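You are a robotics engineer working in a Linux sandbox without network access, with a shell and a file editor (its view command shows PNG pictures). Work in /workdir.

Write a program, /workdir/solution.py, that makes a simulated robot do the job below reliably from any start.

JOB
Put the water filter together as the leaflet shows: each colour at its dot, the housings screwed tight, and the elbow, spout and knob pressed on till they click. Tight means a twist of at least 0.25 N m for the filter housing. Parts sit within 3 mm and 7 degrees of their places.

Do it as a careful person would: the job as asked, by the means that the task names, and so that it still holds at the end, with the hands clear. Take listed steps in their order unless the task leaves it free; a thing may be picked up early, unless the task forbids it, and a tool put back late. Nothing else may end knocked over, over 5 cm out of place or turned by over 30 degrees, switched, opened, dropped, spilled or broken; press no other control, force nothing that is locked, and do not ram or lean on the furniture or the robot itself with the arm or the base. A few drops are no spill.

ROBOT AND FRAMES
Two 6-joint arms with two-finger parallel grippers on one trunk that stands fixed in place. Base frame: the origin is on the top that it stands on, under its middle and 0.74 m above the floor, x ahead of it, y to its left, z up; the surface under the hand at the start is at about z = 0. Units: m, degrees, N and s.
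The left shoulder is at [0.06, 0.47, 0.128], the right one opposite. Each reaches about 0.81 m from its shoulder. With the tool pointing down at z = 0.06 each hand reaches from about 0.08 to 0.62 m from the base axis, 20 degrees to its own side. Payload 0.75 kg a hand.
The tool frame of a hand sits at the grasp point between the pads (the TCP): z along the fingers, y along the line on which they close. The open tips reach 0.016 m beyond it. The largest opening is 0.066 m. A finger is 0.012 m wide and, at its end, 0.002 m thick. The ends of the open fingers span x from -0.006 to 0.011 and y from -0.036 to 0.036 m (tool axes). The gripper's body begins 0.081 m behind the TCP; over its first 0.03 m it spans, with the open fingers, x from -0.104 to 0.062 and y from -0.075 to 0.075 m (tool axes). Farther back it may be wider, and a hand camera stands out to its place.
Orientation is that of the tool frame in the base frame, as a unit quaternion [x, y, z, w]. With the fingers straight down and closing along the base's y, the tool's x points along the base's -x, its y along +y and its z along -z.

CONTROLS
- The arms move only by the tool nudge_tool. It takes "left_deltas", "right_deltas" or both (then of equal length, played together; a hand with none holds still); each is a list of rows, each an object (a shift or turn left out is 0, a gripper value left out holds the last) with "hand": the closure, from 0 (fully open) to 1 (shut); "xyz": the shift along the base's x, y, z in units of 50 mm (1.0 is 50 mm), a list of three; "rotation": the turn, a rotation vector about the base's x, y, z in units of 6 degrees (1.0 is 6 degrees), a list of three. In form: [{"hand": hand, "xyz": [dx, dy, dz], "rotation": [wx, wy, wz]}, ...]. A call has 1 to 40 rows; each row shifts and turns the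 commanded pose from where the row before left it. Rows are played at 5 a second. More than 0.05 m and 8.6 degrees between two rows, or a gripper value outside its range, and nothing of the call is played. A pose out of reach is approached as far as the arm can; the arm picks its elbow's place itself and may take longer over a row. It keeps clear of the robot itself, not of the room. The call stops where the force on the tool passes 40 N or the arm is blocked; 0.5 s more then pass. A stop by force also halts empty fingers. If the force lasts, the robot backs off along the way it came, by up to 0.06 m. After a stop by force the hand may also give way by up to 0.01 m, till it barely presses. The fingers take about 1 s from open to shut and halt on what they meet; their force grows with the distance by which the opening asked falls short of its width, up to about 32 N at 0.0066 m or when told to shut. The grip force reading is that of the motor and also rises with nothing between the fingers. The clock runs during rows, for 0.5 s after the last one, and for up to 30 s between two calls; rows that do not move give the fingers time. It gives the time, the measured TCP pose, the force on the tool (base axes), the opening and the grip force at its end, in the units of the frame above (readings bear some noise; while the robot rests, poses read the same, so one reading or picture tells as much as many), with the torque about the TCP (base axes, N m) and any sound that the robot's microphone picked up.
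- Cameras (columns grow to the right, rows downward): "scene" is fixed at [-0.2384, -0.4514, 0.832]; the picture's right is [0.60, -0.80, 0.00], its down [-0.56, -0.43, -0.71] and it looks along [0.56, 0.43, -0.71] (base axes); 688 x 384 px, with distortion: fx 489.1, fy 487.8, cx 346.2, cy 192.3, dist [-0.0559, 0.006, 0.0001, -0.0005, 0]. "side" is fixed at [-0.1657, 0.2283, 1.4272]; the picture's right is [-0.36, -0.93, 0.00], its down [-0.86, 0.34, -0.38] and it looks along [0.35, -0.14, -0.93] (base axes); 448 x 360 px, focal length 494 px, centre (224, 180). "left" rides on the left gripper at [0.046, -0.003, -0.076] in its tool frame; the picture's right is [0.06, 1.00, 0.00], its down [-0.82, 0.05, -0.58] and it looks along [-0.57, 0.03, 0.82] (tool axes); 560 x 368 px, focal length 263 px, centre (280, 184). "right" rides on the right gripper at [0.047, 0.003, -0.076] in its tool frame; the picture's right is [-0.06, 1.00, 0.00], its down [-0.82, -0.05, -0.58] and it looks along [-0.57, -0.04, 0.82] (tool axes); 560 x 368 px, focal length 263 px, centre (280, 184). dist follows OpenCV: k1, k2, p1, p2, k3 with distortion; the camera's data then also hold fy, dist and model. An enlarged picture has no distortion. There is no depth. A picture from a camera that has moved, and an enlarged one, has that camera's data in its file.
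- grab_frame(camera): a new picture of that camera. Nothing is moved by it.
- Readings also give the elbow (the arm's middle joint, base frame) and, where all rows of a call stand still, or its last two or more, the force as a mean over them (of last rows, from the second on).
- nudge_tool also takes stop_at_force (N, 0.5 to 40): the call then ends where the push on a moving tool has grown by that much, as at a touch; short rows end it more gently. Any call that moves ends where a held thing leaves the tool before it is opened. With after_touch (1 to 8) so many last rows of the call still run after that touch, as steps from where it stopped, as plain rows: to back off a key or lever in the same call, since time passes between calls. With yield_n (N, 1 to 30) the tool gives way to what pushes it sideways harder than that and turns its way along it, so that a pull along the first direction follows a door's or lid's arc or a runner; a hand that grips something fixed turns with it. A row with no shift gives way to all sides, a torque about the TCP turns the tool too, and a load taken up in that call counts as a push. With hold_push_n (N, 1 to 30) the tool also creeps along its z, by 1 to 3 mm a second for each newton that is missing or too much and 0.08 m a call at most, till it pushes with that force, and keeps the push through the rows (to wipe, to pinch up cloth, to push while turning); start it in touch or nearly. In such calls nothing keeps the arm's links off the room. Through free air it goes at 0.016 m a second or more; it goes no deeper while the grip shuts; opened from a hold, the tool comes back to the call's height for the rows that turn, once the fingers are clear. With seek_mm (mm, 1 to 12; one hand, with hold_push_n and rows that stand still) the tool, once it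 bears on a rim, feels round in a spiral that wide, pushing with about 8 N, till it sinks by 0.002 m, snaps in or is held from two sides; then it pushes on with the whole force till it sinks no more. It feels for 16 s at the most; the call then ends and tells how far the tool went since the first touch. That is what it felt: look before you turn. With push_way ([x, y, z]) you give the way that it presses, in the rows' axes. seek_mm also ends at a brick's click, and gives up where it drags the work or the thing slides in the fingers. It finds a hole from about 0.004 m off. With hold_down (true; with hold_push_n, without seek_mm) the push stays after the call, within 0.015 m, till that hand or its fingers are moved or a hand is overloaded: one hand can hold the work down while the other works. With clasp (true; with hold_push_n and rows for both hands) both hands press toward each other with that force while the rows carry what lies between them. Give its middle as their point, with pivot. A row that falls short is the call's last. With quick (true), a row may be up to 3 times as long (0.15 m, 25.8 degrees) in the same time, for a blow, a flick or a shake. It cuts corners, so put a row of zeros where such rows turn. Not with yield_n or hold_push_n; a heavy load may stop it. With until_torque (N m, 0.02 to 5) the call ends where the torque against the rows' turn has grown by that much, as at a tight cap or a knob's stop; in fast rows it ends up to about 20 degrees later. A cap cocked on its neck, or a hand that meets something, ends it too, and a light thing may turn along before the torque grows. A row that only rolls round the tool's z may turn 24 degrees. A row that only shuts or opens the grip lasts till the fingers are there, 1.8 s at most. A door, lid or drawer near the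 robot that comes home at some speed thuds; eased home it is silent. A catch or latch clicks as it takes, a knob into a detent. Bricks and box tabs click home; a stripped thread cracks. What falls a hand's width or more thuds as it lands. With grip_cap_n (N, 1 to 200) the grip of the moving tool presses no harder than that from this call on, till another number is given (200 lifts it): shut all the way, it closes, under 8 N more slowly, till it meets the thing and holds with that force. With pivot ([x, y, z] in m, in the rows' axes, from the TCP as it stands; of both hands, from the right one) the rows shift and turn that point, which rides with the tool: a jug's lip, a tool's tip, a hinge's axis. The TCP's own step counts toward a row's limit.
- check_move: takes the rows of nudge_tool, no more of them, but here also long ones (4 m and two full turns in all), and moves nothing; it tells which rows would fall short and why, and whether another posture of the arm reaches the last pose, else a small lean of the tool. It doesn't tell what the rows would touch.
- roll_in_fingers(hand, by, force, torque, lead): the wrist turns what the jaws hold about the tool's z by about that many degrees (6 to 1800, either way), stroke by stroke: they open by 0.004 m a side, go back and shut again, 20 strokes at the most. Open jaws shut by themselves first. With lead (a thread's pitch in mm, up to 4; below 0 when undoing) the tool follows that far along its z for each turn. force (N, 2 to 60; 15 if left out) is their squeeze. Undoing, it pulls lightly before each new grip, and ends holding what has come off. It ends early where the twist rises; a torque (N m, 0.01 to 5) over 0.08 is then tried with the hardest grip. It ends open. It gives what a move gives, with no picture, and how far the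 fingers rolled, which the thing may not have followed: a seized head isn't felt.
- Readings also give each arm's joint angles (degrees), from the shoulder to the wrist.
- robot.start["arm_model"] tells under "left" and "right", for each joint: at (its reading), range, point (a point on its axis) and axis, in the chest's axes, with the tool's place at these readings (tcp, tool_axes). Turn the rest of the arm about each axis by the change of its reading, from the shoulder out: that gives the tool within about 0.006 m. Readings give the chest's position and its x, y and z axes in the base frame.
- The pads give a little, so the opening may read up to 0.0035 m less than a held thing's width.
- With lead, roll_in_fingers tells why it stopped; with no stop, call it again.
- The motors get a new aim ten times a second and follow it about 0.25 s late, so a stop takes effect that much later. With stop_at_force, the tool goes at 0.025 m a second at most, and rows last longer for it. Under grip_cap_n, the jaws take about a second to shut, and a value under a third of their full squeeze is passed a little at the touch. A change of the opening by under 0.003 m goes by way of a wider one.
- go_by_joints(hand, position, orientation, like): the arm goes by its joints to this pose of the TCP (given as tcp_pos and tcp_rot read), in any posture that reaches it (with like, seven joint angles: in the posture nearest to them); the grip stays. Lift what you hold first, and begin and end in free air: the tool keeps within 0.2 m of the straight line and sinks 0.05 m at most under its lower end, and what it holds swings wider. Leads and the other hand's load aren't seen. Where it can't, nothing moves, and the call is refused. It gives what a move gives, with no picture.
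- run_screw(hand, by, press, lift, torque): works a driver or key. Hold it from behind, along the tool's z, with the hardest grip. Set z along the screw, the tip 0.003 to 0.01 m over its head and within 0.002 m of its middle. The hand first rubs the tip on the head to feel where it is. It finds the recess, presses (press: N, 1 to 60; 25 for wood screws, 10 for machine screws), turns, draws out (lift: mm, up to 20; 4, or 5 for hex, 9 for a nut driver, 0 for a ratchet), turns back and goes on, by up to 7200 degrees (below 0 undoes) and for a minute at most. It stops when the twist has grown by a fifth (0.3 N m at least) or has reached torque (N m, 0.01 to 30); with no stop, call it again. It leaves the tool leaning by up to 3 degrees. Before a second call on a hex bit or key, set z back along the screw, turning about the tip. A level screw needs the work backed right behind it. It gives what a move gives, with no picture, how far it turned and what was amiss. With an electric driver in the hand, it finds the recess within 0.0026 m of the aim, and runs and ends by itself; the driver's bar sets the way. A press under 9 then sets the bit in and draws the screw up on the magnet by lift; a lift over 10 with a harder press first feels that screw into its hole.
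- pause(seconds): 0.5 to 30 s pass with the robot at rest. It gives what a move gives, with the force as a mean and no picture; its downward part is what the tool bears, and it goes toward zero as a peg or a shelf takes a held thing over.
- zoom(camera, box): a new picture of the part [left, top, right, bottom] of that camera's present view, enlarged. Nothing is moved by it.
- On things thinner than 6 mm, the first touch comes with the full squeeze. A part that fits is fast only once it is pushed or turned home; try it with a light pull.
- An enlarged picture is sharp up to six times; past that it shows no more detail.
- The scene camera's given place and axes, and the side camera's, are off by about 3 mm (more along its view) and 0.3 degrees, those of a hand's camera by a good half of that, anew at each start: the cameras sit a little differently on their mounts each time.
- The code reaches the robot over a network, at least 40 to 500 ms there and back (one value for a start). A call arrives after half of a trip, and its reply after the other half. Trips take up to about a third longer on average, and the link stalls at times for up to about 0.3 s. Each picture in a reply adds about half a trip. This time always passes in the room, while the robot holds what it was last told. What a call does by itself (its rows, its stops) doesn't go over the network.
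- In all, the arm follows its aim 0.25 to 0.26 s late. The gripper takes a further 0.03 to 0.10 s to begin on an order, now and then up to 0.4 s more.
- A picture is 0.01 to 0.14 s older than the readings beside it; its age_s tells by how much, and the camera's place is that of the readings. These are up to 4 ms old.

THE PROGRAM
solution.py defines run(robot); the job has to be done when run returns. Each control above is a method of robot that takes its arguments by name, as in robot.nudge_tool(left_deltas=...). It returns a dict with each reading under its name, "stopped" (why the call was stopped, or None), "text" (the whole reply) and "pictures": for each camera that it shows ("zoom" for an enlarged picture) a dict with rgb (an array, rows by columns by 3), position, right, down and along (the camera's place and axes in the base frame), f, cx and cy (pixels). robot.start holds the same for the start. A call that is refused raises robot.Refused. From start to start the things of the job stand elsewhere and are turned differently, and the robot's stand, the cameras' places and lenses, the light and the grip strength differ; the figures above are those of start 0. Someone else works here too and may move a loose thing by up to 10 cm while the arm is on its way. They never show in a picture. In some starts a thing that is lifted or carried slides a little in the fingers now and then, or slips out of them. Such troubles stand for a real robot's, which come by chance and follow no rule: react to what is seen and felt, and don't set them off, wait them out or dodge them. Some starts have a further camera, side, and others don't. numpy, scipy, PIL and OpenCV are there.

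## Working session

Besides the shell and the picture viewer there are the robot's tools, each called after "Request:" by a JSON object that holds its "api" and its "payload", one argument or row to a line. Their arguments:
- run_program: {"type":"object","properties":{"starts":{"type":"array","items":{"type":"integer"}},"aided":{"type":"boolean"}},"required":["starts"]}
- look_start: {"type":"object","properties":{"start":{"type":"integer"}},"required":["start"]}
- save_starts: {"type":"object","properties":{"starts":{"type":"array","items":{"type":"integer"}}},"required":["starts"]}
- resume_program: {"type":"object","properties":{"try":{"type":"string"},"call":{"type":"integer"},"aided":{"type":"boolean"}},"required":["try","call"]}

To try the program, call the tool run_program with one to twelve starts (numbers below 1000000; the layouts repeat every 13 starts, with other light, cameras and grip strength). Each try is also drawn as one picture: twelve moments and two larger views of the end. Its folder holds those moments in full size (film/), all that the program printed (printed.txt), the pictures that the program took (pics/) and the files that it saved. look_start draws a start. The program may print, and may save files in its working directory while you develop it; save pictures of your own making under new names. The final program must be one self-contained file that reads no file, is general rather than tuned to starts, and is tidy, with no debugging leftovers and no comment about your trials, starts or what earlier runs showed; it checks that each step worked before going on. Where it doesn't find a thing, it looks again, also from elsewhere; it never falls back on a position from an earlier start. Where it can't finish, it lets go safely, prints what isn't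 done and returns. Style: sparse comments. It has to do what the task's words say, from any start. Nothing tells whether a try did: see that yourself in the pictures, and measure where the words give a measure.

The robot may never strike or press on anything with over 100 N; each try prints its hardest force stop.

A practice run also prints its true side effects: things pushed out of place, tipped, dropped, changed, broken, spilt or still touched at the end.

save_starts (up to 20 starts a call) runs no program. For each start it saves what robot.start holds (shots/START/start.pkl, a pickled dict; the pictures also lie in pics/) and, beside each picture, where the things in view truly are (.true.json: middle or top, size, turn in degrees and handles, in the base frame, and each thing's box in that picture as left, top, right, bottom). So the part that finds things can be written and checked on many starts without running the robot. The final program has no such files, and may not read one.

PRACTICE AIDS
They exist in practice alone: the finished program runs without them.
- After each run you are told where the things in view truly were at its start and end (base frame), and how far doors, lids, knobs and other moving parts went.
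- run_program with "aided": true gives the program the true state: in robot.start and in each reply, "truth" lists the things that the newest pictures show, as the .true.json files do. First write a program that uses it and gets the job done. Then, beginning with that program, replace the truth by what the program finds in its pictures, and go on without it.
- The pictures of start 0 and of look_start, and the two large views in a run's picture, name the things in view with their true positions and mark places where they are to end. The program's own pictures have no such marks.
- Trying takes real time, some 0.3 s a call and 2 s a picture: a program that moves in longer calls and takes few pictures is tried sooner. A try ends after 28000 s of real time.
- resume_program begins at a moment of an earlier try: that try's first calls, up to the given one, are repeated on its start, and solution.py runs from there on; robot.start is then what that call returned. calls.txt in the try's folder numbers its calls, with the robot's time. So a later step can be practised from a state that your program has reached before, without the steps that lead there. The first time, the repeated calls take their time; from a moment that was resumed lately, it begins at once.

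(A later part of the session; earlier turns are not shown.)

```bash
cd /workdir/dev; cat src/d_*.py src/e_*.py
```

```text
# ---------------------------------------------------------------- pictures and edge fitting

def likeness(rgb, colour, shades=(-0.3, 0.25)):
    """0 to 1: how well rgb passes for the colour, within that range of log brightness; 1 for an unknown colour."""
    colour = np.asarray(colour, np.float32)
    light = np.log((rgb.max(-1) + 8) / (colour.max(-1) + 8))
    shade = np.clip(light, *shades)
    r, g, b = np.moveaxis(np.log(rgb + 10), -1, 0)
    r0, g0, b0 = np.moveaxis(np.log(colour * np.exp(shade)[..., None] + 10), -1, 0)
    u, v = r0 - g0 + 1e-3, b0 - g0
    du, dv, size = r - g - u, b - g - v, np.hypot(u, v)
    deep, hue = (du * u + dv * v) / size, (du * v - dv * u) / size
    like = np.exp(-0.5 * ((deep / (0.13 + 0.14 * size)) ** 2 + (hue / (0.13 + 0.06 * size)) ** 2 + ((light - shade) / 0.22) ** 2))
    return np.nan_to_num(like, nan=1.0)


class View:
    """A picture without distortion, with the pixels that the robot hides and the camera's corrected pose."""

    def __init__(self, picture, camera, calibration, mount=None):
        rgb = np.asarray(picture['rgb'])
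        self.f, self.centre = picture['f'], np.array([picture['cx'], picture['cy']]) - 0.5
        if 'dist' in picture:
            def matrix(fy):
                return np.array([[self.f, 0, self.centre[0]], [0, fy, self.centre[1]], [0, 0, 1]])
            rgb = cv2.undistort(rgb, matrix(picture.get('fy', self.f)), np.array(picture['dist'], float), None, matrix(self.f))
        self.rgb, self.gain = np.ascontiguousarray(rgb), np.ones(3, np.float32)
        self.size = np.array(rgb.shape[1::-1])
        self.hidden, self.maps = np.zeros(rgb.shape[:2], np.uint8), {}
        u, _, v = np.linalg.svd(np.array([picture['right'], picture['down'], picture['along']]).T)
        self.given = pose(u @ v, picture['position'])
        self.camera, self.calibration, self.mount = camera, calibration, mount
        self.q = None if mount is None else joints_for(camera, self.given @ inv(mount))
        self.refresh()

    def pose_for(self, x):
        given = self.given if self.q is None else self.calibration.tool(self.camera, self.q, x) @ self.mount
        return given @ exp_pose(x[self.calibration.camera[self.camera]])

    def refresh(self):
        self.T = self.pose_for(self.calibration.x)
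        self.origin = self.T[:3, 3]

    def project(self, points):
        p = (points - self.origin) @ self.T[:3, :3]
        return p[..., :2] / np.maximum(p[..., 2:], 1e-3) * self.f + self.centre, p[..., 2]

    def rays(self, uv):
        return np.concatenate([(uv - self.centre) / self.f, np.ones(uv.shape[:-1] + (1,))], -1) @ self.T[:3, :3].T

    def on_level(self, uv, z):
        rays = self.rays(uv)
        return self.origin + rays * (z - self.origin[2]) / np.minimum(rays[..., 2:], -1e-3)

    def sample(self, uv):
        uv = uv.astype(np.float32)
        flat = uv.reshape(len(uv), -1, 2)
        rgb = cv2.remap(self.rgb, flat, None, cv2.INTER_LINEAR, borderMode=cv2.BORDER_REPLICATE)
        return rgb.reshape(uv.shape[:-1] + (3,)) * self.gain

    def shows(self, uv):
        inside = ((uv > 3) & (uv < self.size - 4)).all(-1)
        at = np.clip(uv, 0, self.size - 1).astype(int)
        return inside & (self.hidden[at[..., 1], at[..., 0]] == 0)

    def hide_balls(self, balls):
        uv, depth = self.project(balls[:, :3])
        for spot, z, r in zip(uv, depth, balls[:, 3]):
            if z > 1.5 * r and np.abs(spot).max() < 1e4:
                cv2.circle(self.hidden, tuple(spot.astype(int).tolist()), int((1.15 * r + 0.004) * self.f / z), 1, -1)

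    def hide_fingers(self, gap):
        tool = self.calibration.tool(self.camera, self.q)
        for hull, sign in itertools.product(FINGER_HULLS, (1, -1)):
            uv, _ = self.project(apply(tool, (hull + [0, gap / 2, 0]) * [1, sign, 1]))
            cv2.fillConvexPoly(self.hidden, cv2.convexHull(uv.astype(np.int32)), 1)

    def covered(self, things):
        """1 where the robot or a known thing is."""
        mask = self.hidden.copy()
        for thing in things:
            uv, depth = self.project(apply(thing.T, thing.shape.hull))
            if thing.kind != 'board' and depth.max() > 0.03 and (depth.min() > 0.01 or thing.kind == 'leaflet'):
                hull = cv2.convexHull(np.clip(uv, -2e4, 2e4).astype(np.int32))
                cv2.fillConvexPoly(mask, hull, 1)
                cv2.polylines(mask, [hull], True, 1, int(min(0.006 * self.f / depth.mean(), 12)) + 2)
        return mask

    def evidence(self, colour):
        """0 to 1 for each pixel: its likeness to the colour, or without one, how sharp a grey line it lies on."""
        key = str(colour)
        if key not in self.maps:
            if colour.max() < 50:
                self.maps[key] = (255 * np.clip((78 - self.rgb.max(2) * self.gain.mean()) / 30, 0, 1)).astype(np.uint8)
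            elif np.isnan(colour[0]):
                light = np.log(cv2.GaussianBlur(self.rgb.max(2), (0, 0), 0.8) * self.gain.mean() + 10)
                lines = np.abs(light - cv2.GaussianBlur(light, (0, 0), 2)) / 0.06 - 0.3
                self.maps[key] = (255 * np.clip(lines, 0, 1)).astype(np.uint8)
            else:
                small = cv2.resize(self.rgb, None, fx=0.5, fy=0.5, interpolation=cv2.INTER_AREA) * self.gain
                like = likeness(small, colour, (-0.1, 0.5) if colour.min() > 150 else (-0.6, 0.2))
                self.maps[key] = cv2.resize((255 * like).astype(np.uint8), tuple(self.size.tolist()))
        return self.maps[key] / np.float32(255)

    def balance(self, things):
        """Takes out colour cast and exposure, by the table, the board and the base's plate."""
        uv = np.mgrid[6:self.size[0]:14, 6:self.size[1]:14].reshape(2, -1).T.astype(float)
        uv = uv[self.shows(uv)]
        rays = self.rays(uv)
        depth, colour, which = cast(things, self.origin, rays)
        spot = self.origin + rays * np.minimum(depth, 9)[:, None]
        flat = (spot[:, 0] > 0) & (spot[:, 0] < 0.56) & (np.abs(spot[:, 1]) < 0.55) & (spot[:, 2] < 0.0125)
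        self.gain[:] = 1
        seen = self.sample(uv) + 1
        known = flat | (norm(colour - PLATE, axis=1) < 1)
        for _ in range(2 * (known.sum() > 12)):
            warm = seen[flat, 0] * self.gain[0] > 1.42 * seen[flat, 2] * self.gain[2]
            colour[flat] = np.where(warm[:, None], WOOD, TABLE)
            ratio = np.log(colour[known] / seen[known])
            light = ratio.mean(1, keepdims=True)
            self.gain[:] = np.exp(np.median(ratio - light, 0) + np.percentile(light, 40))


class Edges:
    """The edge points that a thing should show in a view, each with the colours to its two sides."""

    def __init__(self, view, thing, others):
        self.view = view
        points, tangents = thing.shape.outline(apply(inv(thing.T), view.origin))
        uv, depth = view.project(apply(thing.T, points))
        way = unit(view.project(apply(thing.T, points + 1e-4 * tangents))[0] - uv)
        normal = np.c_[way[:, 1], -way[:, 0]]
        self.scale = view.f / max(np.median(depth), 0.03)
        keep = (depth > 0.03) & view.shows(uv) & view.shows(uv + 3 * normal) & view.shows(uv - 3 * normal)
        points, uv, depth, normal = points[keep], uv[keep], depth[keep], normal[keep]
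        step = max(1.0, self.scale * 0.4 * MM)
        rays = view.rays(uv + np.array([-0.3, 0.3, -2, 2])[:, None, None] * step * normal).reshape(-1, 3)
        t, colour, which = cast([thing] + others, view.origin, rays)
        t, colour, own = t.reshape(4, -1), colour.reshape(4, -1, 3), which.reshape(4, -1) == 0
        contrast = colour[1] - colour[0]
        rim = own[0] != own[1]
        fold = own[0] & own[1] & ((norm(contrast, axis=1) > 30) | (np.isnan(colour[0, :, 0]) != np.isnan(colour[1, :, 0])))
        fold &= ~(norm(colour[3] - colour[2] - contrast, axis=1) > 0.45 * norm(contrast, axis=1))
        keep = (rim | fold) & (np.abs(np.minimum(t[0], t[1]) - depth) < 0.006)
        keep &= ~(rim & (norm(contrast, axis=1) < 12) & (colour[0].max(1) < 60))
        self.points, self.uv, self.normal, self.rim = points[keep], uv[keep], normal[keep], rim[keep]
        self.colours, self.own = colour[2:, keep].astype(np.float32), own[2:, keep]

    def __len__(self):
        return len(self.points)

    def match(self, a, b, rows=slice(None)):
        """0 to 1: how well the colours a and b, seen to the two sides, suit each edge."""
        expected, own = self.colours[:, rows, None], self.own[:, rows, None]
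        want, got = expected[1] - expected[0], b - a
        strong, size = norm(want, axis=-1), norm(got, axis=-1)
        same_way = np.clip((want * got).sum(-1) / (strong * size + 1), 0, 1) ** 2
        score = np.minimum(1, size / np.clip(np.nan_to_num(0.4 * strong), 14, 36)) * np.where(strong > 50, same_way, 1)
        for seen, colour, mine in zip((a, b), expected, own):
            least = np.where(mine, 0.05, 0.6)
            score = score * (least + (1 - least) * np.sqrt(likeness(seen, colour, (-0.6, 0.35))))
        return score

    def best_shift(self, reach):
        """The shift in the picture, within reach (m), under which the edges match best."""
        step = max(1.5, reach * self.scale / 8)
        span = np.arange(-8, 9) * min(step, reach * self.scale / 8)
        shifts = np.stack(np.meshgrid(span, span), -1).reshape(-1, 2)
        rows = slice(None, None, len(self) // 70 + 1)
        uv, across = self.uv[rows, None] + shifts, self.normal[rows, None] * step
        scores = self.match(self.view.sample(uv - across), self.view.sample(uv + across), rows).mean(0)
        return shifts[scores.argmax()], scores.max()

    def search(self, T, shift, reach):
        """Looks across each edge for the best match within reach (px)."""
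        self.uv = self.view.project(apply(T, self.points))[0] + shift
        step = max(1.0, reach / 9)
        count = int(np.ceil(reach / step))
        offsets = np.arange(-count - 2, count + 3) * step
        seen = self.view.sample(self.uv[:, None] + offsets[:, None] * self.normal[:, None])
        slope = norm(seen[:, 3:-1] - seen[:, 1:-3], axis=-1)
        score = self.match(seen[:, :-4], seen[:, 4:]) * np.minimum(1, 0.3 + slope / (norm(seen[:, 4:] - seen[:, :-4], axis=-1) + 1))
        score[:, 1:-1] *= (slope[:, 1:-1] >= slope[:, :-2]) & (slope[:, 1:-1] > slope[:, 2:])
        offsets, rows = offsets[2:-2], np.arange(len(self))
        i = 1 + (score * np.exp(-0.7 * (offsets / reach) ** 2))[:, 1:-1].argmax(1)
        a, b, c = slope[rows, i - 1], slope[rows, i], slope[rows, i + 1]
        found = offsets[i] + step * np.clip(0.5 * (a - c) / (a - 2 * b + c - 1e-6), -0.6, 0.6)
        self.target = (self.uv * self.normal).sum(1) + found
        self.weight = score[rows, i] * (score[rows, i] > 0.15)

    def linearise(self, T, pivot):
        """Misses (px), and their change with a shift of T and a turn about the pivot, in T's own axes."""
        uv, depth = self.view.project(apply(T, self.points))
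        pull = np.c_[self.normal * self.view.f, -((uv - self.view.centre) * self.normal).sum(1)] / depth[:, None]
        pull = pull @ self.view.T[:3, :3].T @ T[:3, :3]
        return self.target - (uv * self.normal).sum(1), np.c_[pull, np.cross(self.points - pivot, pull)]


FREE = np.array([0.03, 0.03, 0.03, 0.3, 0.3, 0.3])
LEVEL = np.array([0.03, 0.03, 0.0005, 0.003, 0.003, 0.3])


def fit(thing, views, others, reach, spread=FREE, anchor=None, axes=np.eye(3), doubt=1e-6, hunt=0.0, make=Edges):
    """Moves the thing, by up to reach, onto its edges in the views; sets its score and returns the information
    about its pose. It may stray from the anchor by spread, along and about the axes; each view by doubt."""
    pivot = thing.shape.middle
    anchor = (thing.T if anchor is None else anchor) @ pose(None, pivot)
    turn = np.kron(np.eye(2), axes.T @ thing.T[:3, :3])
    prior = turn.T @ np.diag(1 / np.asarray(spread) ** 2) @ turn
    info, thing.score, thing.edges = np.zeros((6, 6)), 0.0, []
    offsets = {view: np.zeros(2) for view in views}
    for stage, share in enumerate((1, 0.7, 0.4, 0.2, 0)):
        if stage in (0, 2, 4):
            sets = [e for e in (make(view, thing, others) for view in views) if len(e) > 7]
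        if not sets:
            return info
        for e in sets:
            if hunt and stage == 0:
                offsets[e.view] = e.best_shift(hunt)[0]
            e.blur = max(1.0, 0.45 * MM * e.scale)
            e.reach = max(reach * share * e.scale, 2 + e.blur)
            e.search(thing.T, offsets[e.view], e.reach)
        for _ in range(3):
            info, pull, links = np.zeros((6, 6)), np.zeros(6), []
            for e in sets:
                miss, J = e.linearise(thing.T, pivot)
                e.miss = miss - e.normal @ offsets[e.view]
                weight = e.weight / (1 + (e.miss / (0.3 * e.reach)) ** 2) ** 2 / (0.3 * e.reach) ** 2
                rows = np.c_[J, miss, e.normal]
                sums = (rows.T * weight) @ rows
                links.append(np.linalg.solve(sums[7:, 7:] + np.eye(2) / (doubt * e.scale) ** 2, sums[7:, :7]))
                sums = sums[:6, :7] - sums[:6, 7:] @ links[-1]
                info, pull = info + sums[:, :6], pull + sums[:, 6]
            middle = thing.T @ pose(None, pivot)
            step = np.linalg.solve(info + prior, pull + prior @ log_pose(inv(middle) @ anchor))
            thing.T = middle @ exp_pose(step) @ pose(None, -pivot)
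            for e, link in zip(sets, links):
                offsets[e.view] = link[:, 6] - link[:, :6] @ step
    for e in sets:
        e.hits = (e.weight * np.exp(-0.5 * (e.miss / e.blur) ** 2)).sum()
    thing.edges, thing.score = sets, sum(e.hits for e in sets) / (sum(map(len, sets)) + 5 * len(views))
    return info


class FingerEdges(Edges):
    """The outline of the open fingers' ends, in the tool's frame."""

    def __init__(self, view, tool, others):
        corners = np.array([(17.3, 9.8, -20), (7.2, 0.3, 16), (-2.2, 0, 16), (-14.7, 3.2, -20)]) * MM + [0, tool.gap / 2 + 0.5 * MM, 0]
        points, normals = [], []
        for sign in (1, -1):
            ends = corners * [1, sign, 1]
            uv = view.project(apply(tool.T, ends))[0]
            for i, count in enumerate((14, 10, 14)):
                way = unit(uv[i + 1] - uv[i])
                normal = np.array([way[1], -way[0]])
                points.append(along(ends[i], ends[i + 1], count + 2)[1:-1])
                normals.append(np.tile(normal * np.sign(normal @ (uv[i] - uv.mean(0))), (count, 1)))
        self.view, self.points, self.normal, self.scale = view, np.vstack(points), np.vstack(normals), view.f / 0.1

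    def match(self, a, b, rows=slice(None)):
        return np.clip((b.max(-1) - a.max(-1) - 15) / 35, 0, 1) * (a.max(-1) < 75)


# ---------------------------------------------------------------- moving

class Obstacles:
    """Signed distances to the table, the walls, the leaflet, the robot's stand and the things."""

    def __init__(self, board, things, balls=(), floor=0.0, bare=False):
        posts = [(np.array([-0.005, 0, 0.3]), UP, 0.3, 0.06)]
        for x, y, _ in SHOULDER.values():
            posts += [(np.array([x, y, 0]), UP, 0.03, 0.106), (np.array([x, y, 0]), UP, 0.14, 0.072)]
        self.boxes, self.floor = [], floor
        self.walls = apply(board.T, (0.375, 0.6, 0))[:2]
        balls = [np.reshape(balls, (-1, 4))]
        for thing in things if bare else [board] + things:
            shape = thing.shape
            posts += [(apply(thing.T, (x, y, (z0 + z1) / 2)), thing.axis, (z1 - z0) / 2, max(r0, r1))
                      for x, y, z0, z1, r0, r1, _ in shape.cones if z1 - z0 > 0.5 * MM]
            balls.append(placed(thing.T, shape.tube[::2]))
            if shape is LEAFLET:
                self.boxes.append((inv(thing.T @ pose(None, -0.05 * UP)), shape.box + [0.008, 0.008, 0.054]))
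            elif shape.box is not None:
                self.boxes.append((inv(thing.T), shape.box))
        posts += [(b[:3], UP, 0.8 * b[3], b[3]) for b in np.vstack(balls)]
        self.centre, self.axis, self.half, self.radius = (np.array(column) for column in zip(*posts))
        self.level, self.far = (self.centre * self.axis).sum(1), (self.centre ** 2).sum(1)

    def clearance(self, balls):
        p = balls[:, :3]
        h = p @ self.axis.T - self.level
        r = np.sqrt(np.maximum((p * p).sum(1)[:, None] - 2 * p @ self.centre.T + self.far - h * h, 0)) - self.radius
        h = np.abs(h) - self.half
        gaps = [np.where((h > 0) & (r > 0), np.hypot(h, r), np.maximum(h, r)).min(1), p[:, 2] - self.floor,
                (self.walls - p[:, :2]).min(1)]
        for T, half in self.boxes:
            d = np.abs(apply(T, p)) - half
            gaps.append(norm(np.maximum(d, 0), axis=1) + np.minimum(d.max(1), 0))
        return np.min(gaps, 0) - balls[:, 3]


class Arm:
    """One arm. Poses are true ones; joint angles are as read."""

    def __init__(self, side, rig):
        self.side, self.rig, self.calibration = side, rig, rig.calibration
        self.read(rig.robot.start)
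        self.command, self.way = self.q.copy(), np.zeros(6)
        self.mount = inv(self.reading) @ View(rig.robot.start['pictures'][side], side, rig.calibration).given
        self.held = self.grasp = None

    def read(self, reply):
        self.reading = pose(Rotation.from_quat(reply[self.side + '_tcp_rot']).as_matrix(), reply[self.side + '_tcp_pos'])
        self.q = joints_for(self.side, self.reading)
        self.gap, self.force = reply[self.side + '_finger_gap'], np.array(reply[self.side + '_force'])

    @property
    def T(self):
        return self.calibration.tool(self.side, self.q)

    def solve(self, T, exact=True):
        """The joint angles for a pose, or None if it is out of reach."""
        true = joints_for(self.side, T)
        q = true - self.calibration.x[self.calibration.offset[self.side]]
        if exact:
            q = true - self.calibration.bend(self.side, q)
        inside = (q > JOINT_LOW).all() and (q < JOINT_HIGH).all() and true[2] > JOINT_LOW[2] - 5 * DEG
        return q if inside and norm(T[:3, 3] - T[:3, 2] * HAND - SHOULDER[self.side]) < 0.604 else None

    def balls(self, q=None, gap=None):
        q = self.q if q is None else q
        return arm_balls(self.side, q + self.calibration.x[self.calibration.offset[self.side]], self.gap if gap is None else gap)

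    def slack(self, q, way):
        """How far the command must lead each joint, against friction and weight, when it moves that way."""
        load = gravity_torque(self.side, q)[1]
        return (np.array([0.22, 0.2 + 0.06 * load, 0.42, 0.12, 0.18, 0.25]) * way - [0, 0.08 * load - 0.2, 0.35, 0, 0, 0]) * DEG

    def rows(self, path, step):
        """Rows that carry the command along joint waypoints, in steps of at most that length."""
        far = np.abs(path[-1] - self.q).max() > 3 * DEG
        extra = 0 if far else self.command - self.q - self.slack(self.q, self.way)
        rows, before = [], self.q
        for q in path:
            self.way = np.clip(self.way + (q - before) / (0.08 * DEG), -1, 1)
            goal, before = q + self.slack(q, self.way) + extra, q
            for count in itertools.count(1):
                poses = [chain(self.side, self.command + (goal - self.command) * i / count)[2] for i in range(count + 1)]
                moves = np.array([np.r_[b[:3, 3] - a[:3, 3], rot_vector(b[:3, :3] @ a[:3, :3].T)] for a, b in zip(poses, poses[1:])])
                if norm(moves[:, :3], axis=1).max() < step and norm(moves[:, 3:], axis=1).max() < 8.4 * DEG:
                    break
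            rows += [{'xyz': (m[:3] / 0.05).tolist(), 'rotation': (m[3:] / (6 * DEG)).tolist()} for m in moves]
            self.command = goal
        return rows

    def play(self, rows, **options):
        for first in range(0, len(rows), 40):
            reply = self.rig.call('nudge_tool', **{self.side + '_deltas': rows[first:first + 40]}, **options)
            if reply['stopped']:
                self.command, self.way = self.q.copy(), np.zeros(6)
                break
        return reply

    def follow(self, path, step=0.048, **options):
        reply = self.play(self.rows(path, step), **options)
        if reply['stopped'] and 'stop_at_force' not in options:
            raise Trouble(f"the {self.side} arm was stopped: {reply['stopped']}")
        return reply

    def line(self, goal, step=0.02, **options):
        start = self.T
        count = int(norm(goal[:3, 3] - start[:3, 3]) / step + 1)
        turn = rot_vector(goal[:3, :3] @ start[:3, :3].T)
        path = [self.solve(pose(rot(turn * s) @ start[:3, :3], start[:3, 3] + s * (goal[:3, 3] - start[:3, 3])))
                for s in np.arange(1, count + 1) / count]
        if any(q is None for q in path):
            raise Trouble(f'the {self.side} arm cannot reach')
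        return self.follow(path, **options)

    def settle(self, goal, point=TIP, across=0.5 * MM, height=1 * MM):
        """Trims the joints till that point of the tool is where it would be at the goal; returns the miss."""
        for attempt in range(7):
            T = self.T
            miss = apply(goal, point) - apply(T, point)
            turn = rot_vector(goal[:3, :3] @ T[:3, :3].T)
            if attempt == 6 or (norm(miss[:2]) < across and abs(miss[2]) < height and norm(turn) < 2 * DEG):
                return miss
            origins, axes = joint_axes(chain(self.side, self.q + self.calibration.bend(self.side, self.q)))
            scale = 1 / np.array([across, across, height] + [2.5 * DEG] * 3)
            J = np.c_[np.cross(axes, apply(T, point) - origins), axes].T * scale[:, None]
            stiff = np.full(6, 1 / (5 * DEG) ** 2)
            for _ in range(3):
                dq = np.linalg.solve(J.T @ J + np.diag(stiff), J.T @ (np.r_[miss, turn] * scale))
                least = np.where(dq * self.way > 0, [0.12, 0.08, 0.4, 0, 0, 0.5], [0.3, 0.25, 0.7, 0, 0, 1]) * DEG
                stiff[np.abs(dq) < least] = 1e10
            self.follow([self.q + np.clip(dq, -2.9 * DEG, 2.9 * DEG)])

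    def grip(self, gap, **options):
        self.play([{'hand': float(np.clip(1 - gap / OPEN, 0, 1))}], **options)

    def clearance(self, q, obstacles, gap=None):
        balls = self.balls(q, gap)
        if self.held:
            tool = chain(self.side, q + self.calibration.x[self.calibration.offset[self.side]])[2]
            points = apply(tool @ self.grasp, self.held.shape.hull)
            balls = np.vstack([balls, np.c_[points, np.zeros(len(points))]])
        return min(obstacles.clearance(balls).min(), self.folded(balls))

    @staticmethod
    def folded(balls):
        """The room between the hand and the upper arm."""
        upper, hand = balls[:len(UPPER_BALLS):2], balls[len(UPPER_BALLS) + len(FORE_BALLS)::3]
        return (norm(upper[:, None, :3] - hand[:, :3], axis=2) - upper[:, 3:] - hand[:, 3]).min()

    def raised(self, q, lift):
        """Joint angles with the fingertips that much higher; the tool leans out if the reach asks for it."""
        T = self.calibration.tool(self.side, q)
        hinge = np.cross(unit((T[:3, 3] - SHOULDER[self.side]) * [1, 1, 0]), UP)
        for lean in (0, 5, 10, -10, 20, -20, 30):
            found = self.solve(pose(rot(hinge * lean * DEG) @ T[:3, :3], T[:3, 3] + UP * lift))
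            if found is not None and np.abs(found - q).max() < 90 * DEG:
                return found

    def route(self, goal, obstacles, margin=0.014):
        """Joint waypoints to the goal that keep clear of everything, as low as may be; or None."""
        ends = [(self.calibration.tool(self.side, q)[:3, 3], self.clearance(q, obstacles)) for q in (self.q, goal)]

        def clear(a, b):
            count = int(np.abs((b - a) * [1, 1, 1, 0.5, 0.5, 0.3]).max() / (1.3 * DEG)) + 1
            for i in sorted(range(1, count + 1), key=lambda n: -(n & -n)):
                q = a + (b - a) * i / count
                here = chain(self.side, q + self.calibration.x[self.calibration.offset[self.side]])[2][:3, 3]
                need = min([margin] + [room - 0.003 + 0.15 * norm(here - end) for end, room in ends])
                if self.clearance(q, obstacles) < need:
                    return False
            return True

        if clear(self.q, goal):
            return [goal]
        for level in np.arange(0.06, 0.36, 0.03):
            vias = [self.raised(q, level - end[2]) if level > end[2] + 0.005 else q for q, (end, _) in zip((self.q, goal), ends)]
            if all(q is not None for q in vias) and clear(*vias) and clear(self.q, vias[0]) and clear(vias[1], goal):
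                return [q for q in vias if q is not self.q and q is not goal] + [goal]
        chance = np.random.default_rng(0)
        for lift in (0.03, 0.08, 0.15):
            a, b = (self.raised(q, lift) for q in (self.q, goal))
            a, b = a if a is not None and clear(self.q, a) else self.q, b if b is not None and clear(b, goal) else goal
            for _ in range(40):
                via = np.clip(a + (b - a) * chance.uniform(0, 1, 6) + chance.normal(0, 20 * DEG, 6), JOINT_LOW, JOINT_HIGH)
                if self.clearance(via, obstacles) > margin and clear(a, via) and clear(via, b):
                    return [a, via, b, goal]
```

```bash
cd /workdir/dev; cat src/f_*.py src/g_*.py src/h_*.py
```

```text
# ---------------------------------------------------------------- the robot and what it knows of the table

TALLEST = 0.14
STAND = np.vstack([np.c_[along(np.zeros(3), (-0.14, 0, 0.75), 30), np.r_[0.045, 0.035, np.full(28, 0.025)]]]
                  + [np.c_[p * [1, 1, 0] + z * UP + r * circle(16), np.full(16, size)] for p in SHOULDER.values()
                     for z, r, size in ((0.01, 0.087, 0.02), (0.03, 0.04, 0.028), (0.08, 0.025, 0.03), (0.15, 0.015, 0.035))]
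                  + [np.c_[along(p * [1, 1, 0.3], p * [1, 1, 0.3] - [0.21, 0, 0], 5), np.full(5, 0.06)] for p in SHOULDER.values()])


class Rig:
    def __init__(self, robot):
        self.robot, self.calibration = robot, Calibration()
        self.arms = {side: Arm(side, self) for side in SIDES}
        self.fixed = {name: View(picture, name, self.calibration) for name, picture in robot.start['pictures'].items()
                      if name in ('scene', 'side')}
        self.board = self.leaflet = self.base = None
        self.floor = TALLEST
        self.parts, self.done, self.gains = [], [], {}

    def call(self, name, **arguments):
        try:
            reply = getattr(self.robot, name)(**arguments)
        except self.robot.Refused as refusal:
            raise Trouble(f'{name} was refused: {refusal}') from None
        if 'left_tcp_pos' in reply:
            for arm in self.arms.values():
                arm.read(reply)
                if arm.held:
                    arm.held.T = arm.T @ arm.grasp
        return reply

    def note(self, *words, view=None, thing=None): #D
        self.robot.note(*words, view=view, thing=thing) #D
 #D
    def things(self, *without):
        return [t for t in [self.board, self.leaflet, self.base] + self.parts if t is not None and t not in without]

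    def other(self, arm):
        return self.arms['left' if arm.side == 'right' else 'right']

    def obstacles(self, arm, *without):
        return Obstacles(self.board, self.things(self.board, arm.held, *without), self.other(arm).balls()[::2], self.floor)

    def picture(self, camera, box=None):
        if box is None:
            picture = self.call('grab_frame', camera=camera)['pictures'][camera]
        else:
            picture = self.call('zoom', camera=camera, box=[float(b) for b in box])['pictures']['zoom']
        arm = self.arms.get(camera)
        view = View(picture, camera, self.calibration, arm and arm.mount)
        for other in self.arms.values():
            if other is arm:
                view.hide_fingers(arm.gap)
                view.hide_balls(other.balls()[:len(UPPER_BALLS)])
            else:
                view.hide_balls(other.balls())
        view.hide_balls(STAND)
        if box is None:
            view.balance(self.things())
            self.gains.setdefault(camera, []).append(view.gain)
        view.gain = np.median(self.gains[camera][-9:], 0)
        return view

    def tiles(self, camera, low, high, scale):
        """Enlarged pictures, at about scale px a metre, that cover a stretch of the table."""
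        whole = self.fixed[camera]
        grid = np.mgrid[low[0]:high[0]:12j, low[1]:high[1]:20j, 0.03:0.03:1j].reshape(3, -1).T
        uv, depth = whole.project(grid)
        size = whole.size / np.clip(scale * np.median(depth) / whole.f, 1.05, 6)
        uv = np.clip(uv, 0, whole.size)
        first, last = np.maximum(uv.min(0) - 8, 0), np.minimum(uv.max(0) + 8, whole.size)
        counts = np.ceil((last - first - 0.25 * size) / (0.75 * size)).astype(int)
        views = []
        for index in np.ndindex(*np.maximum(counts, 1)):
            share = np.where(counts > 1, np.array(index) / np.maximum(counts - 1, 1), 0.5)
            corner = np.clip(first + (last - first - size) * share, 0, whole.size - size)
            if (np.abs(uv - corner - size / 2) < 0.45 * size).all(1).any():
                views.append(self.picture(camera, np.r_[corner, corner + size]))
        return views

    def travel(self, arm, goal):
        path = None if goal is None else arm.route(goal, self.obstacles(arm))
        if path is None:
            raise Trouble(f'the {arm.side} arm finds no free way')
        arm.follow(path)

    def park(self, arm, waist=0.0):
        goal = np.array([waist * np.sign(SHOULDER[arm.side][1]), -8, 85, 0, 100, 0]) * DEG
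        if np.abs(goal - arm.q).max() > 8 * DEG:
            self.travel(arm, goal)

    def viewpoint(self, arm, spot, distance, turn=0.0, pitch=0.0, below=18.0):
        """Joint angles that show the spot from that distance, about as wished; or None."""
        obstacles = self.obstacles(arm)
        aim = apply(arm.mount, (0, 0, 0)) + distance * rot_y(-below * DEG)[:, 2]
        changes = itertools.product((0, 20, -20, 45, -45, 90, -90, 135, -135), (0, 10, -10, 20, -20, 35, -35))
        for swing, lean in sorted(changes, key=lambda c: abs(c[0]) + 3 * abs(c[1])):
            R = downward(heading(spot - SHOULDER[arm.side]) + (turn + swing) * DEG, (pitch + lean) * DEG)
            q = arm.solve(pose(R, spot - R @ aim))
            if q is not None and q[2] > 35 * DEG and arm.clearance(q, obstacles) > 0.015:
                return q

    def look(self, arm, spot, distance, **wishes):
        q = self.viewpoint(arm, np.asarray(spot, float), distance, **wishes)
        if q is None:
            raise Trouble(f'the {arm.side} arm cannot look there')
        self.travel(arm, q)
        return self.picture(arm.side)

    def enlarged(self, view, spot, size):
        """A new picture from the same camera of what lies within size of the spot."""
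        uv, depth = view.project(spot)
        box = view.size * np.clip(2 * size * view.f / depth / view.size[1], 1 / 6, 0.95)
        corner = np.clip(uv - box / 2, 0, view.size - box)
        return self.picture(view.camera, np.r_[corner, corner + box])

    def sight_fingers(self, arm, view):
        """Corrects the hand camera's mount by where the fingertips show."""
        tool, cal = Thing('knob', self.calibration.tool(arm.side, view.q)), self.calibration
        tool.gap, middle = arm.gap, pose(None, tool.shape.middle)
        info = fit(tool, [view], [], 0.005, np.r_[[0.004] * 3, [0.01] * 3], make=FingerEdges)
        if tool.score > 0.55:
            seen = inv(view.T) @ tool.T @ middle
            noise = np.linalg.inv(info / 2 + np.diag([1e3] * 3 + [10] * 3)) + np.diag([0.3 * MM] * 3 + [0.5 * DEG] * 3) ** 2
            states = cal.camera[arm.side]
            cal.update(lambda x: log_pose(inv(seen) @ inv(arm.mount @ exp_pose(x[states])) @ middle), noise, [states], 30)
            view.refresh()
        return tool.score

    def sight_base(self, view, reach):
        """Fits the base in the view and lets the calibration learn from it; True if that went well."""
        cal = self.calibration
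        view.refresh()
        base, others = self.base.at(cal.base_pose()), self.things(self.base)
        if reach > 0.008:
            edges = Edges(view, base, others)
            if len(edges) < 40:
                return False
            shift = edges.best_shift(reach)[0] / view.f
            base.T = view.T @ pose(rot((-shift[1], shift[0], 0))) @ inv(view.T) @ base.T
            fit(base, [view], others, 0.008)
        info = fit(base, [view], others, 0.003)
        if base.score < 0.4 or sum(map(len, base.edges)) < 50:
            return False
        middle = pose(None, BASE.middle)
        seen = inv(view.T) @ base.T @ middle
        lever = np.eye(6)
        lever[:3, 3:] = np.cross(np.eye(3), inv(seen)[:3, 3])
        noise = np.linalg.inv(info / 3 + np.diag([1e2] * 3 + [1] * 3)) + lever @ np.diag([0.3 * MM] * 3 + [0.07 * DEG] * 3) ** 2 @ lever.T
        states = [cal.camera[view.camera], cal.base] + ([] if view.q is None else [cal.offset[view.camera], cal.sag[view.camera]])
        good = cal.update(lambda x: log_pose(inv(seen) @ inv(view.pose_for(x)) @ cal.base_pose(x) @ middle), noise, states, 60)
        self.base.T = cal.base_pose()
        view.refresh()
        return good


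# ---------------------------------------------------------------- finding things

def find_board(views):
    cell = 0.005
    grid = np.moveaxis(np.mgrid[-0.1:0.9:cell, -0.7:0.7:cell, BOARD.height:BOARD.height:1j][..., 0], 0, -1)
    votes = np.zeros(grid.shape[:2], np.float32)
    for view in views:
        uv, _ = view.project(grid)
        votes += view.shows(uv) * (likeness(view.sample(uv), WOOD) - 0.25)
    votes[(grid[..., 0] < 0) | (np.abs(grid[..., 1]) > 0.58)] = -0.25
    options = []
    for yaw in np.arange(-30, 31, 2) * DEG:
        local = np.moveaxis(np.mgrid[-0.45:0.4501:cell, -0.45:0.4501:cell], 0, -1) @ rot_z(yaw)[:2, :2]
        sums = cv2.filter2D(votes, -1, (np.abs(local) < BOARD.box[:2]).all(-1).astype(np.float32), borderType=cv2.BORDER_CONSTANT)
        options.append((sums.max(), yaw, grid[np.unravel_index(sums.argmax(), sums.shape)]))
    _, yaw, spot = max(options, key=lambda o: o[0])
    board = Thing('board', pose(rot_z(yaw), spot * [1, 1, 0]))
    fit(board, views, [], 0.015, LEVEL)
    return board


def find_leaflet(views, board):
    """The leaflet leans back behind the board."""
    options = []
    for y, yaw in itertools.product((-0.08, -0.04, 0, 0.04, 0.08), (-8, 0, 8)):
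        T = board.T @ pose(rot_z(yaw * DEG), (0.175, y, 0)) @ pose(rot_y(-60 * DEG)) @ pose(None, (LEAFLET.box[0], 0, 0))
        options.append(Thing('leaflet', T))
        fit(options[-1], views, [board], 0.025, LEVEL)
    return max(options, key=lambda t: t.score)


def blobs(view, colour, level, smallest, largest, shades=(-0.6, 0.3)):
    """Patches of a colour whose area (m2), if they are at that level, is within bounds: their pixels."""
    mask = (likeness(cv2.blur(view.rgb, (3, 3)) * view.gain, colour, shades) > 0.4) & (view.hidden == 0)
    count, labels, stats, centres = cv2.connectedComponentsWithStats(mask.astype(np.uint8))
    spots = view.on_level(centres, level)
    area = stats[:, 4] * (view.project(spots)[1] / view.f) ** 2
    good = (area > smallest) & (area < largest) & (stats[:, 4] > 5) & (np.abs(spots[:, :2] - [0.33, 0]) < [0.42, 0.62]).all(1)
    for i in np.flatnonzero(good[1:]) + 1:
        x, y, w, h, _ = stats[i]
        yield np.argwhere(labels[y:y + h, x:x + w] == i)[:, ::-1] + np.array([x, y], float)


def find_base(views, others):
    """Any two of its coloured dots tell where the base may be; its edges decide."""
    options = []
    level = BOARD.height + BASE.height
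    for view in views:
        seen = [[view.on_level(b.mean(0), level) for b in blobs(view, dot[0], level, 1.5e-5, 3e-4)] for dot in DOTS[:3]]
        for i, j in ((0, 1), (0, 2), (1, 2)):
            a, b = (np.array([*DOTS[k][1:3], 0]) * MM for k in (i, j))
            for p, q in itertools.product(seen[i], seen[j]):
                if abs(norm(q - p) - norm(b - a)) < 0.002 + 0.04 * norm(b - a):
                    R = rot_z(heading(q - p) - heading(b - a))
                    base = Thing('base', pose(R, ((p + q) / 2 - R @ (a + b) / 2) * [1, 1, 0] + UP * BOARD.height))
                    if not any(t.score > 0.5 and norm(t.T - base.T) < 0.1 for t in options):
                        fit(base, [view], others, 0.008, LEVEL * [1, 1, 6, 3, 3, 1])
                        options.append(base)
    return max([t for t in options if t.score > 0.4], key=lambda t: t.score * sum(map(len, t.edges)), default=None)


def ground(board, points):
    """The height of the table or the board under the points."""
    return BOARD.height * (np.abs(apply(inv(board.T), points)[..., :2]) < BOARD.box[:2]).all(-1)


def resting(kind, R, spot, level):
    """A part turned by R, its middle over the spot and its lowest point at that level."""
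    shape = SHAPES[kind]
    low = ((shape.hull - shape.middle) @ R[2]).min()
    return Thing(kind, pose(R, np.r_[spot[:2], level - low] - R @ shape.middle))


def rest_poses(kind, spot, board):
    """The ways in which a part may rest about that spot: standing, leaning on the board's edge or lying."""
    shape = SHAPES[kind]
    around = np.unique(ground(board, spot + 0.015 * circle(8)))
    twists = [rot_z(a * DEG) for a in range(0, 360, 24 if len(shape.tube) else 360)]
    options = [resting(kind, R, spot, level) for level in around for R in twists]
    local = apply(inv(board.T), spot)[:2]
    for i in (0, 1):
        beyond = np.abs(local) - BOARD.box[:2]
        if -0.012 < beyond[i] < shape.radius + 0.008 and beyond[1 - i] < shape.radius:
            out = heading(board.T[:3, i] * np.sign(local[i]))
            tilts = (14, 28, 44) if shape.height < 1.5 * shape.radius else (25,)
            options += [resting(kind, tipped(out, tilt * DEG) @ R, spot, 0) for tilt in tilts for R in twists[::2]]
    if shape.height > shape.radius:
        ends = 360 if len(shape.tube) or kind == 'housing' else 180
        rolls = [rot_z(a * DEG) for a in ((-80, 80) if len(shape.tube) else (0,))]
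        options += [resting(kind, tipped(a * DEG, np.pi / 2) @ R, spot, level)
                    for a in range(0, ends, 20) for R in rolls for level in around]
    return options


def best_views(views, spot, size, count):
    """The views that show the spot best, from directions that differ."""
    ranked = []
    for view in views:
        uv, depth = view.project(spot + size * np.r_[circle(8), [UP, 0 * UP]])
        share = view.shows(uv).mean()
        if share > 0.5 and depth[0] > 0.04:
            ranked.append([share ** 3 * min(view.f / depth[0], 1600), unit(view.origin - spot), view])
    chosen = []
    while ranked and len(chosen) < count:
        ranked.sort(key=lambda entry: entry[0])
        _, way, view = ranked.pop()
        chosen.append(view)
        for entry in ranked:
            entry[0] *= min(1, 0.05 + angle_between(way, entry[1]) / (25 * DEG))
    return chosen


def free_room(points, things, board):
    """How far the points are, sideways, from anything but the board."""
    balls = np.c_[points[:, :2], np.full((len(points), 2), (0.015, 0))]
    return Obstacles(board, [t for t in things if t is not board], floor=-1, bare=True).clearance(balls)


def likely_spots(shape, level, half, views, things, board, low, high, count):
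    """Spots where the views agree on a patch of that half size and the part's colour (for chrome: sharp lines)."""
    cell = np.clip(half / 4, 0.003, 0.006)
    grid = np.moveaxis(np.mgrid[low[0]:high[0]:cell, low[1]:high[1]:cell, 0:0:1j][..., 0], 0, -1)
    grid[..., 2] = ground(board, grid) + level
    points = grid.reshape(-1, 3)
    total, weight = np.zeros(len(points)), np.zeros(len(points))
    for view in views:
        uv, depth = view.project(points)
        rows = np.flatnonzero(view.shows(uv) & (depth > 0.05) & (view.f / depth > 450))
        if not len(rows):
            continue
        free = 1 - view.covered(things)
        sums = cv2.integral(np.dstack([view.evidence(shape.colour) * free, free]).astype(np.float32))
        boxes = []
        for size in (half, 1.3 * half + 0.008):
            r = (size * view.f / depth[rows])[:, None]
            (x0, y0), (x1, y1) = (np.clip(uv[rows] + 1 + s * r, 0, view.size).astype(int).T for s in (-1, 1))
            boxes.append((sums[y1, x1] - sums[y0, x1] - sums[y1, x0] + sums[y0, x0]) / (4 * r * r))
        inner, rim = boxes[0], boxes[1] - boxes[0] * (half / size) ** 2
        seen = np.clip(inner[:, 1], 0, 1) ** 3
        contrast = inner[:, 0] / (inner[:, 1] + 0.05) - rim[:, 0] / (rim[:, 1] + 0.05)
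        total[rows] += seen * np.sqrt(np.maximum(contrast, 0))
        weight[rows] += seen
    votes = cv2.GaussianBlur((total / (weight + 0.5)).reshape(grid.shape[:2]), (3, 3), 0).ravel()
    rows = np.flatnonzero(votes > 0.1)
    votes[rows[free_room(points[rows], things, board) < 0.5 * shape.radius]] = 0
    spots = []
    while len(spots) < count and votes.max() > 0.1:
        spots.append(points[votes.argmax()])
        votes[norm(points - spots[-1], axis=1) < 1.3 * half] = 0
    return spots


def refit(part, views, things, doubt):
    upright = part.axis[2] > 0.999
    spread = [0.02, 0.02] + ([0.001, 0.01, 0.01] if upright else [0.003, 0.1, 0.1]) + [0.3]
    fit(part, views, things, 0.002 + 0.06 * part.shape.reach, spread, doubt=doubt, hunt=0.004 + 0.1 * part.shape.reach)
    part.score += 0.02 * upright


def examine(kind, spot, views, things, board, doubt):
    """The pose of a part of that kind near the spot that suits the views best."""
    shape = SHAPES[kind]
    views = best_views(views, spot, shape.radius, 4)
    options = rest_poses(kind, spot, board)
    for option in options:
        shifts = []
        for view in views[:2]:
            edges = Edges(view, option, things)
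            if len(edges) > 12:
                shift, score = edges.best_shift(0.004 + 0.3 * shape.reach)
                shifts.append((score, view.on_level(view.project(option.centre)[0] + shift, option.centre[2]) - option.centre))
        if shifts:
            option.score = sum(score for score, _ in shifts)
            option.T = moved(option.T, max(shifts, key=lambda s: s[0])[1])
    options = sorted(options, key=lambda t: -t.score)[:3]
    for option in options:
        refit(option, views, things, doubt)
    best = max(options, key=lambda t: t.score)
    if len(shape.tube) and best.axis[2] > 0.7:
        turns = [rot_z(a * DEG) for a in range(30, 360, 30)]
    else:
        turns = [rot_y(np.pi)] * int(kind == 'housing' and best.axis[2] < 0.7)
    options = [Thing(kind, best.T @ pose(R, shape.middle - R @ shape.middle)) for R in turns if 0.4 < best.score < 0.75]
    for option in options:
        refit(option, views, things, doubt)
    return max([best] + options, key=lambda t: t.score)


def overlap(a, b):
    """Whether two parts would stand in each other."""
    def core(t):
        return t.centre + np.outer((-1, 0, 1), t.axis) * max(t.shape.height / 2 - t.shape.radius, 0)
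    return norm(core(a)[:, None] - core(b), axis=2).min() < 0.7 * (a.shape.radius + b.shape.radius)


def find_parts(kind, count, views, things, board, low, high, doubt=2.5 * MM):
    shape, found = SHAPES[kind], []
    level = (shape.height + min(shape.height, 2 * shape.radius)) / 4
    half = max(0.85 * np.hypot(shape.radius, shape.height / 3), 1.2 * shape.cones[0, 6])
    spots = likely_spots(shape, level, half, views, things, board, low, high, count + (9 if kind == 'spout' else 4))
    if kind == 'spout':
        necks = likely_spots(shape, 0.055, 0.012, views, things, board, low, high, 5)
        spots = [p - UP * (0.055 - level) for p in necks] + spots
    loose = [t for t in things if t.kind in SHAPES]
    for spot in spots:
        if sum(t.score > 1.25 * shape.least for t in found) >= count:
            break
        part = examine(kind, spot, views, things + found, board, doubt)
        rivals = loose + [t for t in found if t.score > part.score]
        if part.score > shape.least and not any(overlap(part, t) for t in rivals):
            if free_room(part.centre[None], [t for t in things if t not in loose], board) > 0.4 * shape.radius:
                found = [t for t in found if not overlap(part, t)] + [part]
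    return sorted(found, key=lambda t: -t.score)[:count]


TABLE_LOW, TABLE_HIGH = (0.02, -0.56), (0.66, 0.58)
WANTED = {'housing': 3, 'cap': 3, 'mineral cartridge': 1, 'washer': 3, 'flow limiter': 1, 'check valve': 1,
          'carbon cartridge': 1, 'seal': 3, 'knob': 1, 'sediment cartridge': 1, 'elbow': 1, 'spout': 1}


class Survey(Rig):
    def first_look(self):
        """Finds the board, the leaflet and the base with the fixed cameras; returns their enlarged pictures."""
        views = [self.picture(camera) for camera in self.fixed]
        self.board = find_board(views)
        self.leaflet = find_leaflet(views, self.board)
        for arm in self.arms.values():
            self.sight_fingers(arm, self.picture(arm.side))
            self.park(arm)
        views = [view for camera in self.fixed for view in self.tiles(camera, TABLE_LOW, TABLE_HIGH, 1100)]
        self.base = find_base(views, self.things())
        if self.base is None:
            raise Trouble('the base is not to be seen')
        self.calibration.free_base(self.base.T, 0.02)
        for camera in self.fixed:
            for view in self.tiles(camera, self.base.centre - 0.02, self.base.centre + 0.02, 1200)[:1]:
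                views.append(view)
                self.sight_base(view, 0.015)
        return views

    def calibrate(self, arm):
        """Looks at the base from varied postures; returns the pictures."""
        views, sighted = [], 0
        near = self.base.centre + 0.04 * unit((SHOULDER[arm.side] - self.base.centre) * [1, 1, 0])
        for distance, turn, pitch, below in ((0.36, 0, 10, 20), (0.3, 60, 0, 16), (0.3, 130, -20, 16), (0.27, 0, -10, 14),
                                             (0.3, -70, 10, 16), (0.36, -25, 35, 20), (0.27, 25, 30, 16)):
            try:
                views.append(self.look(arm, near, distance, turn=turn * np.sign(SHOULDER[arm.side][1]), pitch=pitch, below=below))
            except Trouble:
                continue
            self.sight_fingers(arm, views[-1])
            sighted += self.sight_base(views[-1], 0.05 if sighted < 1 else 0.02 if sighted < 4 else 0.01)
        if sighted < 4:
            raise Trouble(f'the {arm.side} hand camera does not find the base')
        return views

    def scan(self, arm, turn=0.0):
        """Pictures of the arm's half of the table."""
        views = []
        for x, y in ((0.47, 0.27), (0.5, 0.45), (0.3, 0.42), (0.18, 0.3), (0.15, 0.1), (0.3, 0.2)):
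            try:
                views.append(self.look(arm, (x, y * np.sign(SHOULDER[arm.side][1]), 0), 0.34, turn=turn, pitch=0, below=17))
            except Trouble:
                continue
        return views

    def missing(self):
        there = [t.kind for t in self.parts] + self.done
        return {kind: count - there.count(kind) for kind, count in WANTED.items() if count > there.count(kind)}

    def gather(self, views, low=TABLE_LOW, high=TABLE_HIGH):
        """Adds the missing parts that the views show."""
        for view in views:
            view.refresh()
        for kind, count in self.missing().items():
            found = find_parts(kind, count, views, self.things(), self.board, low, high)
            self.parts += found
            for t in found: self.note('found', kind, t.score, t.T[:3, 3] * 1e3, angle_between(t.axis, UP) / DEG) #D
        for view in views:
            view.maps = {}

    def lift_clear(self, arm):
        tip = apply(arm.T, TIP)[2] - (arm.held.shape.reach if arm.held else 0)
        goal = arm.raised(arm.q, TALLEST + 0.03 - tip) if tip < TALLEST + 0.02 else None
        if goal is not None:
            self.travel(arm, goal)

    def search(self, spot=None):
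        """Looks for the missing parts: first about the spot, then over the whole table."""
        for arm in self.arms.values():
            self.lift_clear(arm)
        self.floor = TALLEST
        try:
            if spot is not None:
                spot = np.r_[spot[:2], 0.02]
                arm = min(self.arms.values(), key=lambda a: norm(SHOULDER[a.side] - spot))
                self.park(self.other(arm))
                views = [self.look(arm, spot, 0.33, turn=turn, below=16) for turn in (-45, 45)]
                self.park(arm)
                views += [view for camera in self.fixed for view in self.tiles(camera, spot - 0.1, spot + 0.1, 1100)]
                self.gather(views, np.maximum(spot[:2] - 0.16, TABLE_LOW), np.minimum(spot[:2] + 0.16, TABLE_HIGH))
            for turn in (30, -40):
                if self.missing():
                    views = []
                    for arm in self.arms.values():
                        self.park(self.other(arm), turn / 2)
                        views += self.scan(arm, turn)
                    self.park(arm, turn / 2)
                    self.gather(views + [view for camera in self.fixed for view in self.tiles(camera, TABLE_LOW, TABLE_HIGH, 1100)])
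        finally:
            self.floor = 0

    def survey(self):
        views = self.first_look()
        for arm in self.arms.values():
            views += self.calibrate(arm) + self.scan(arm)
            self.park(arm)
        for view in views:
            view.refresh()
        fit(self.board, views, self.things(self.board), 0.008, LEVEL, doubt=0.002)
        self.gather(views)
        self.search()
```

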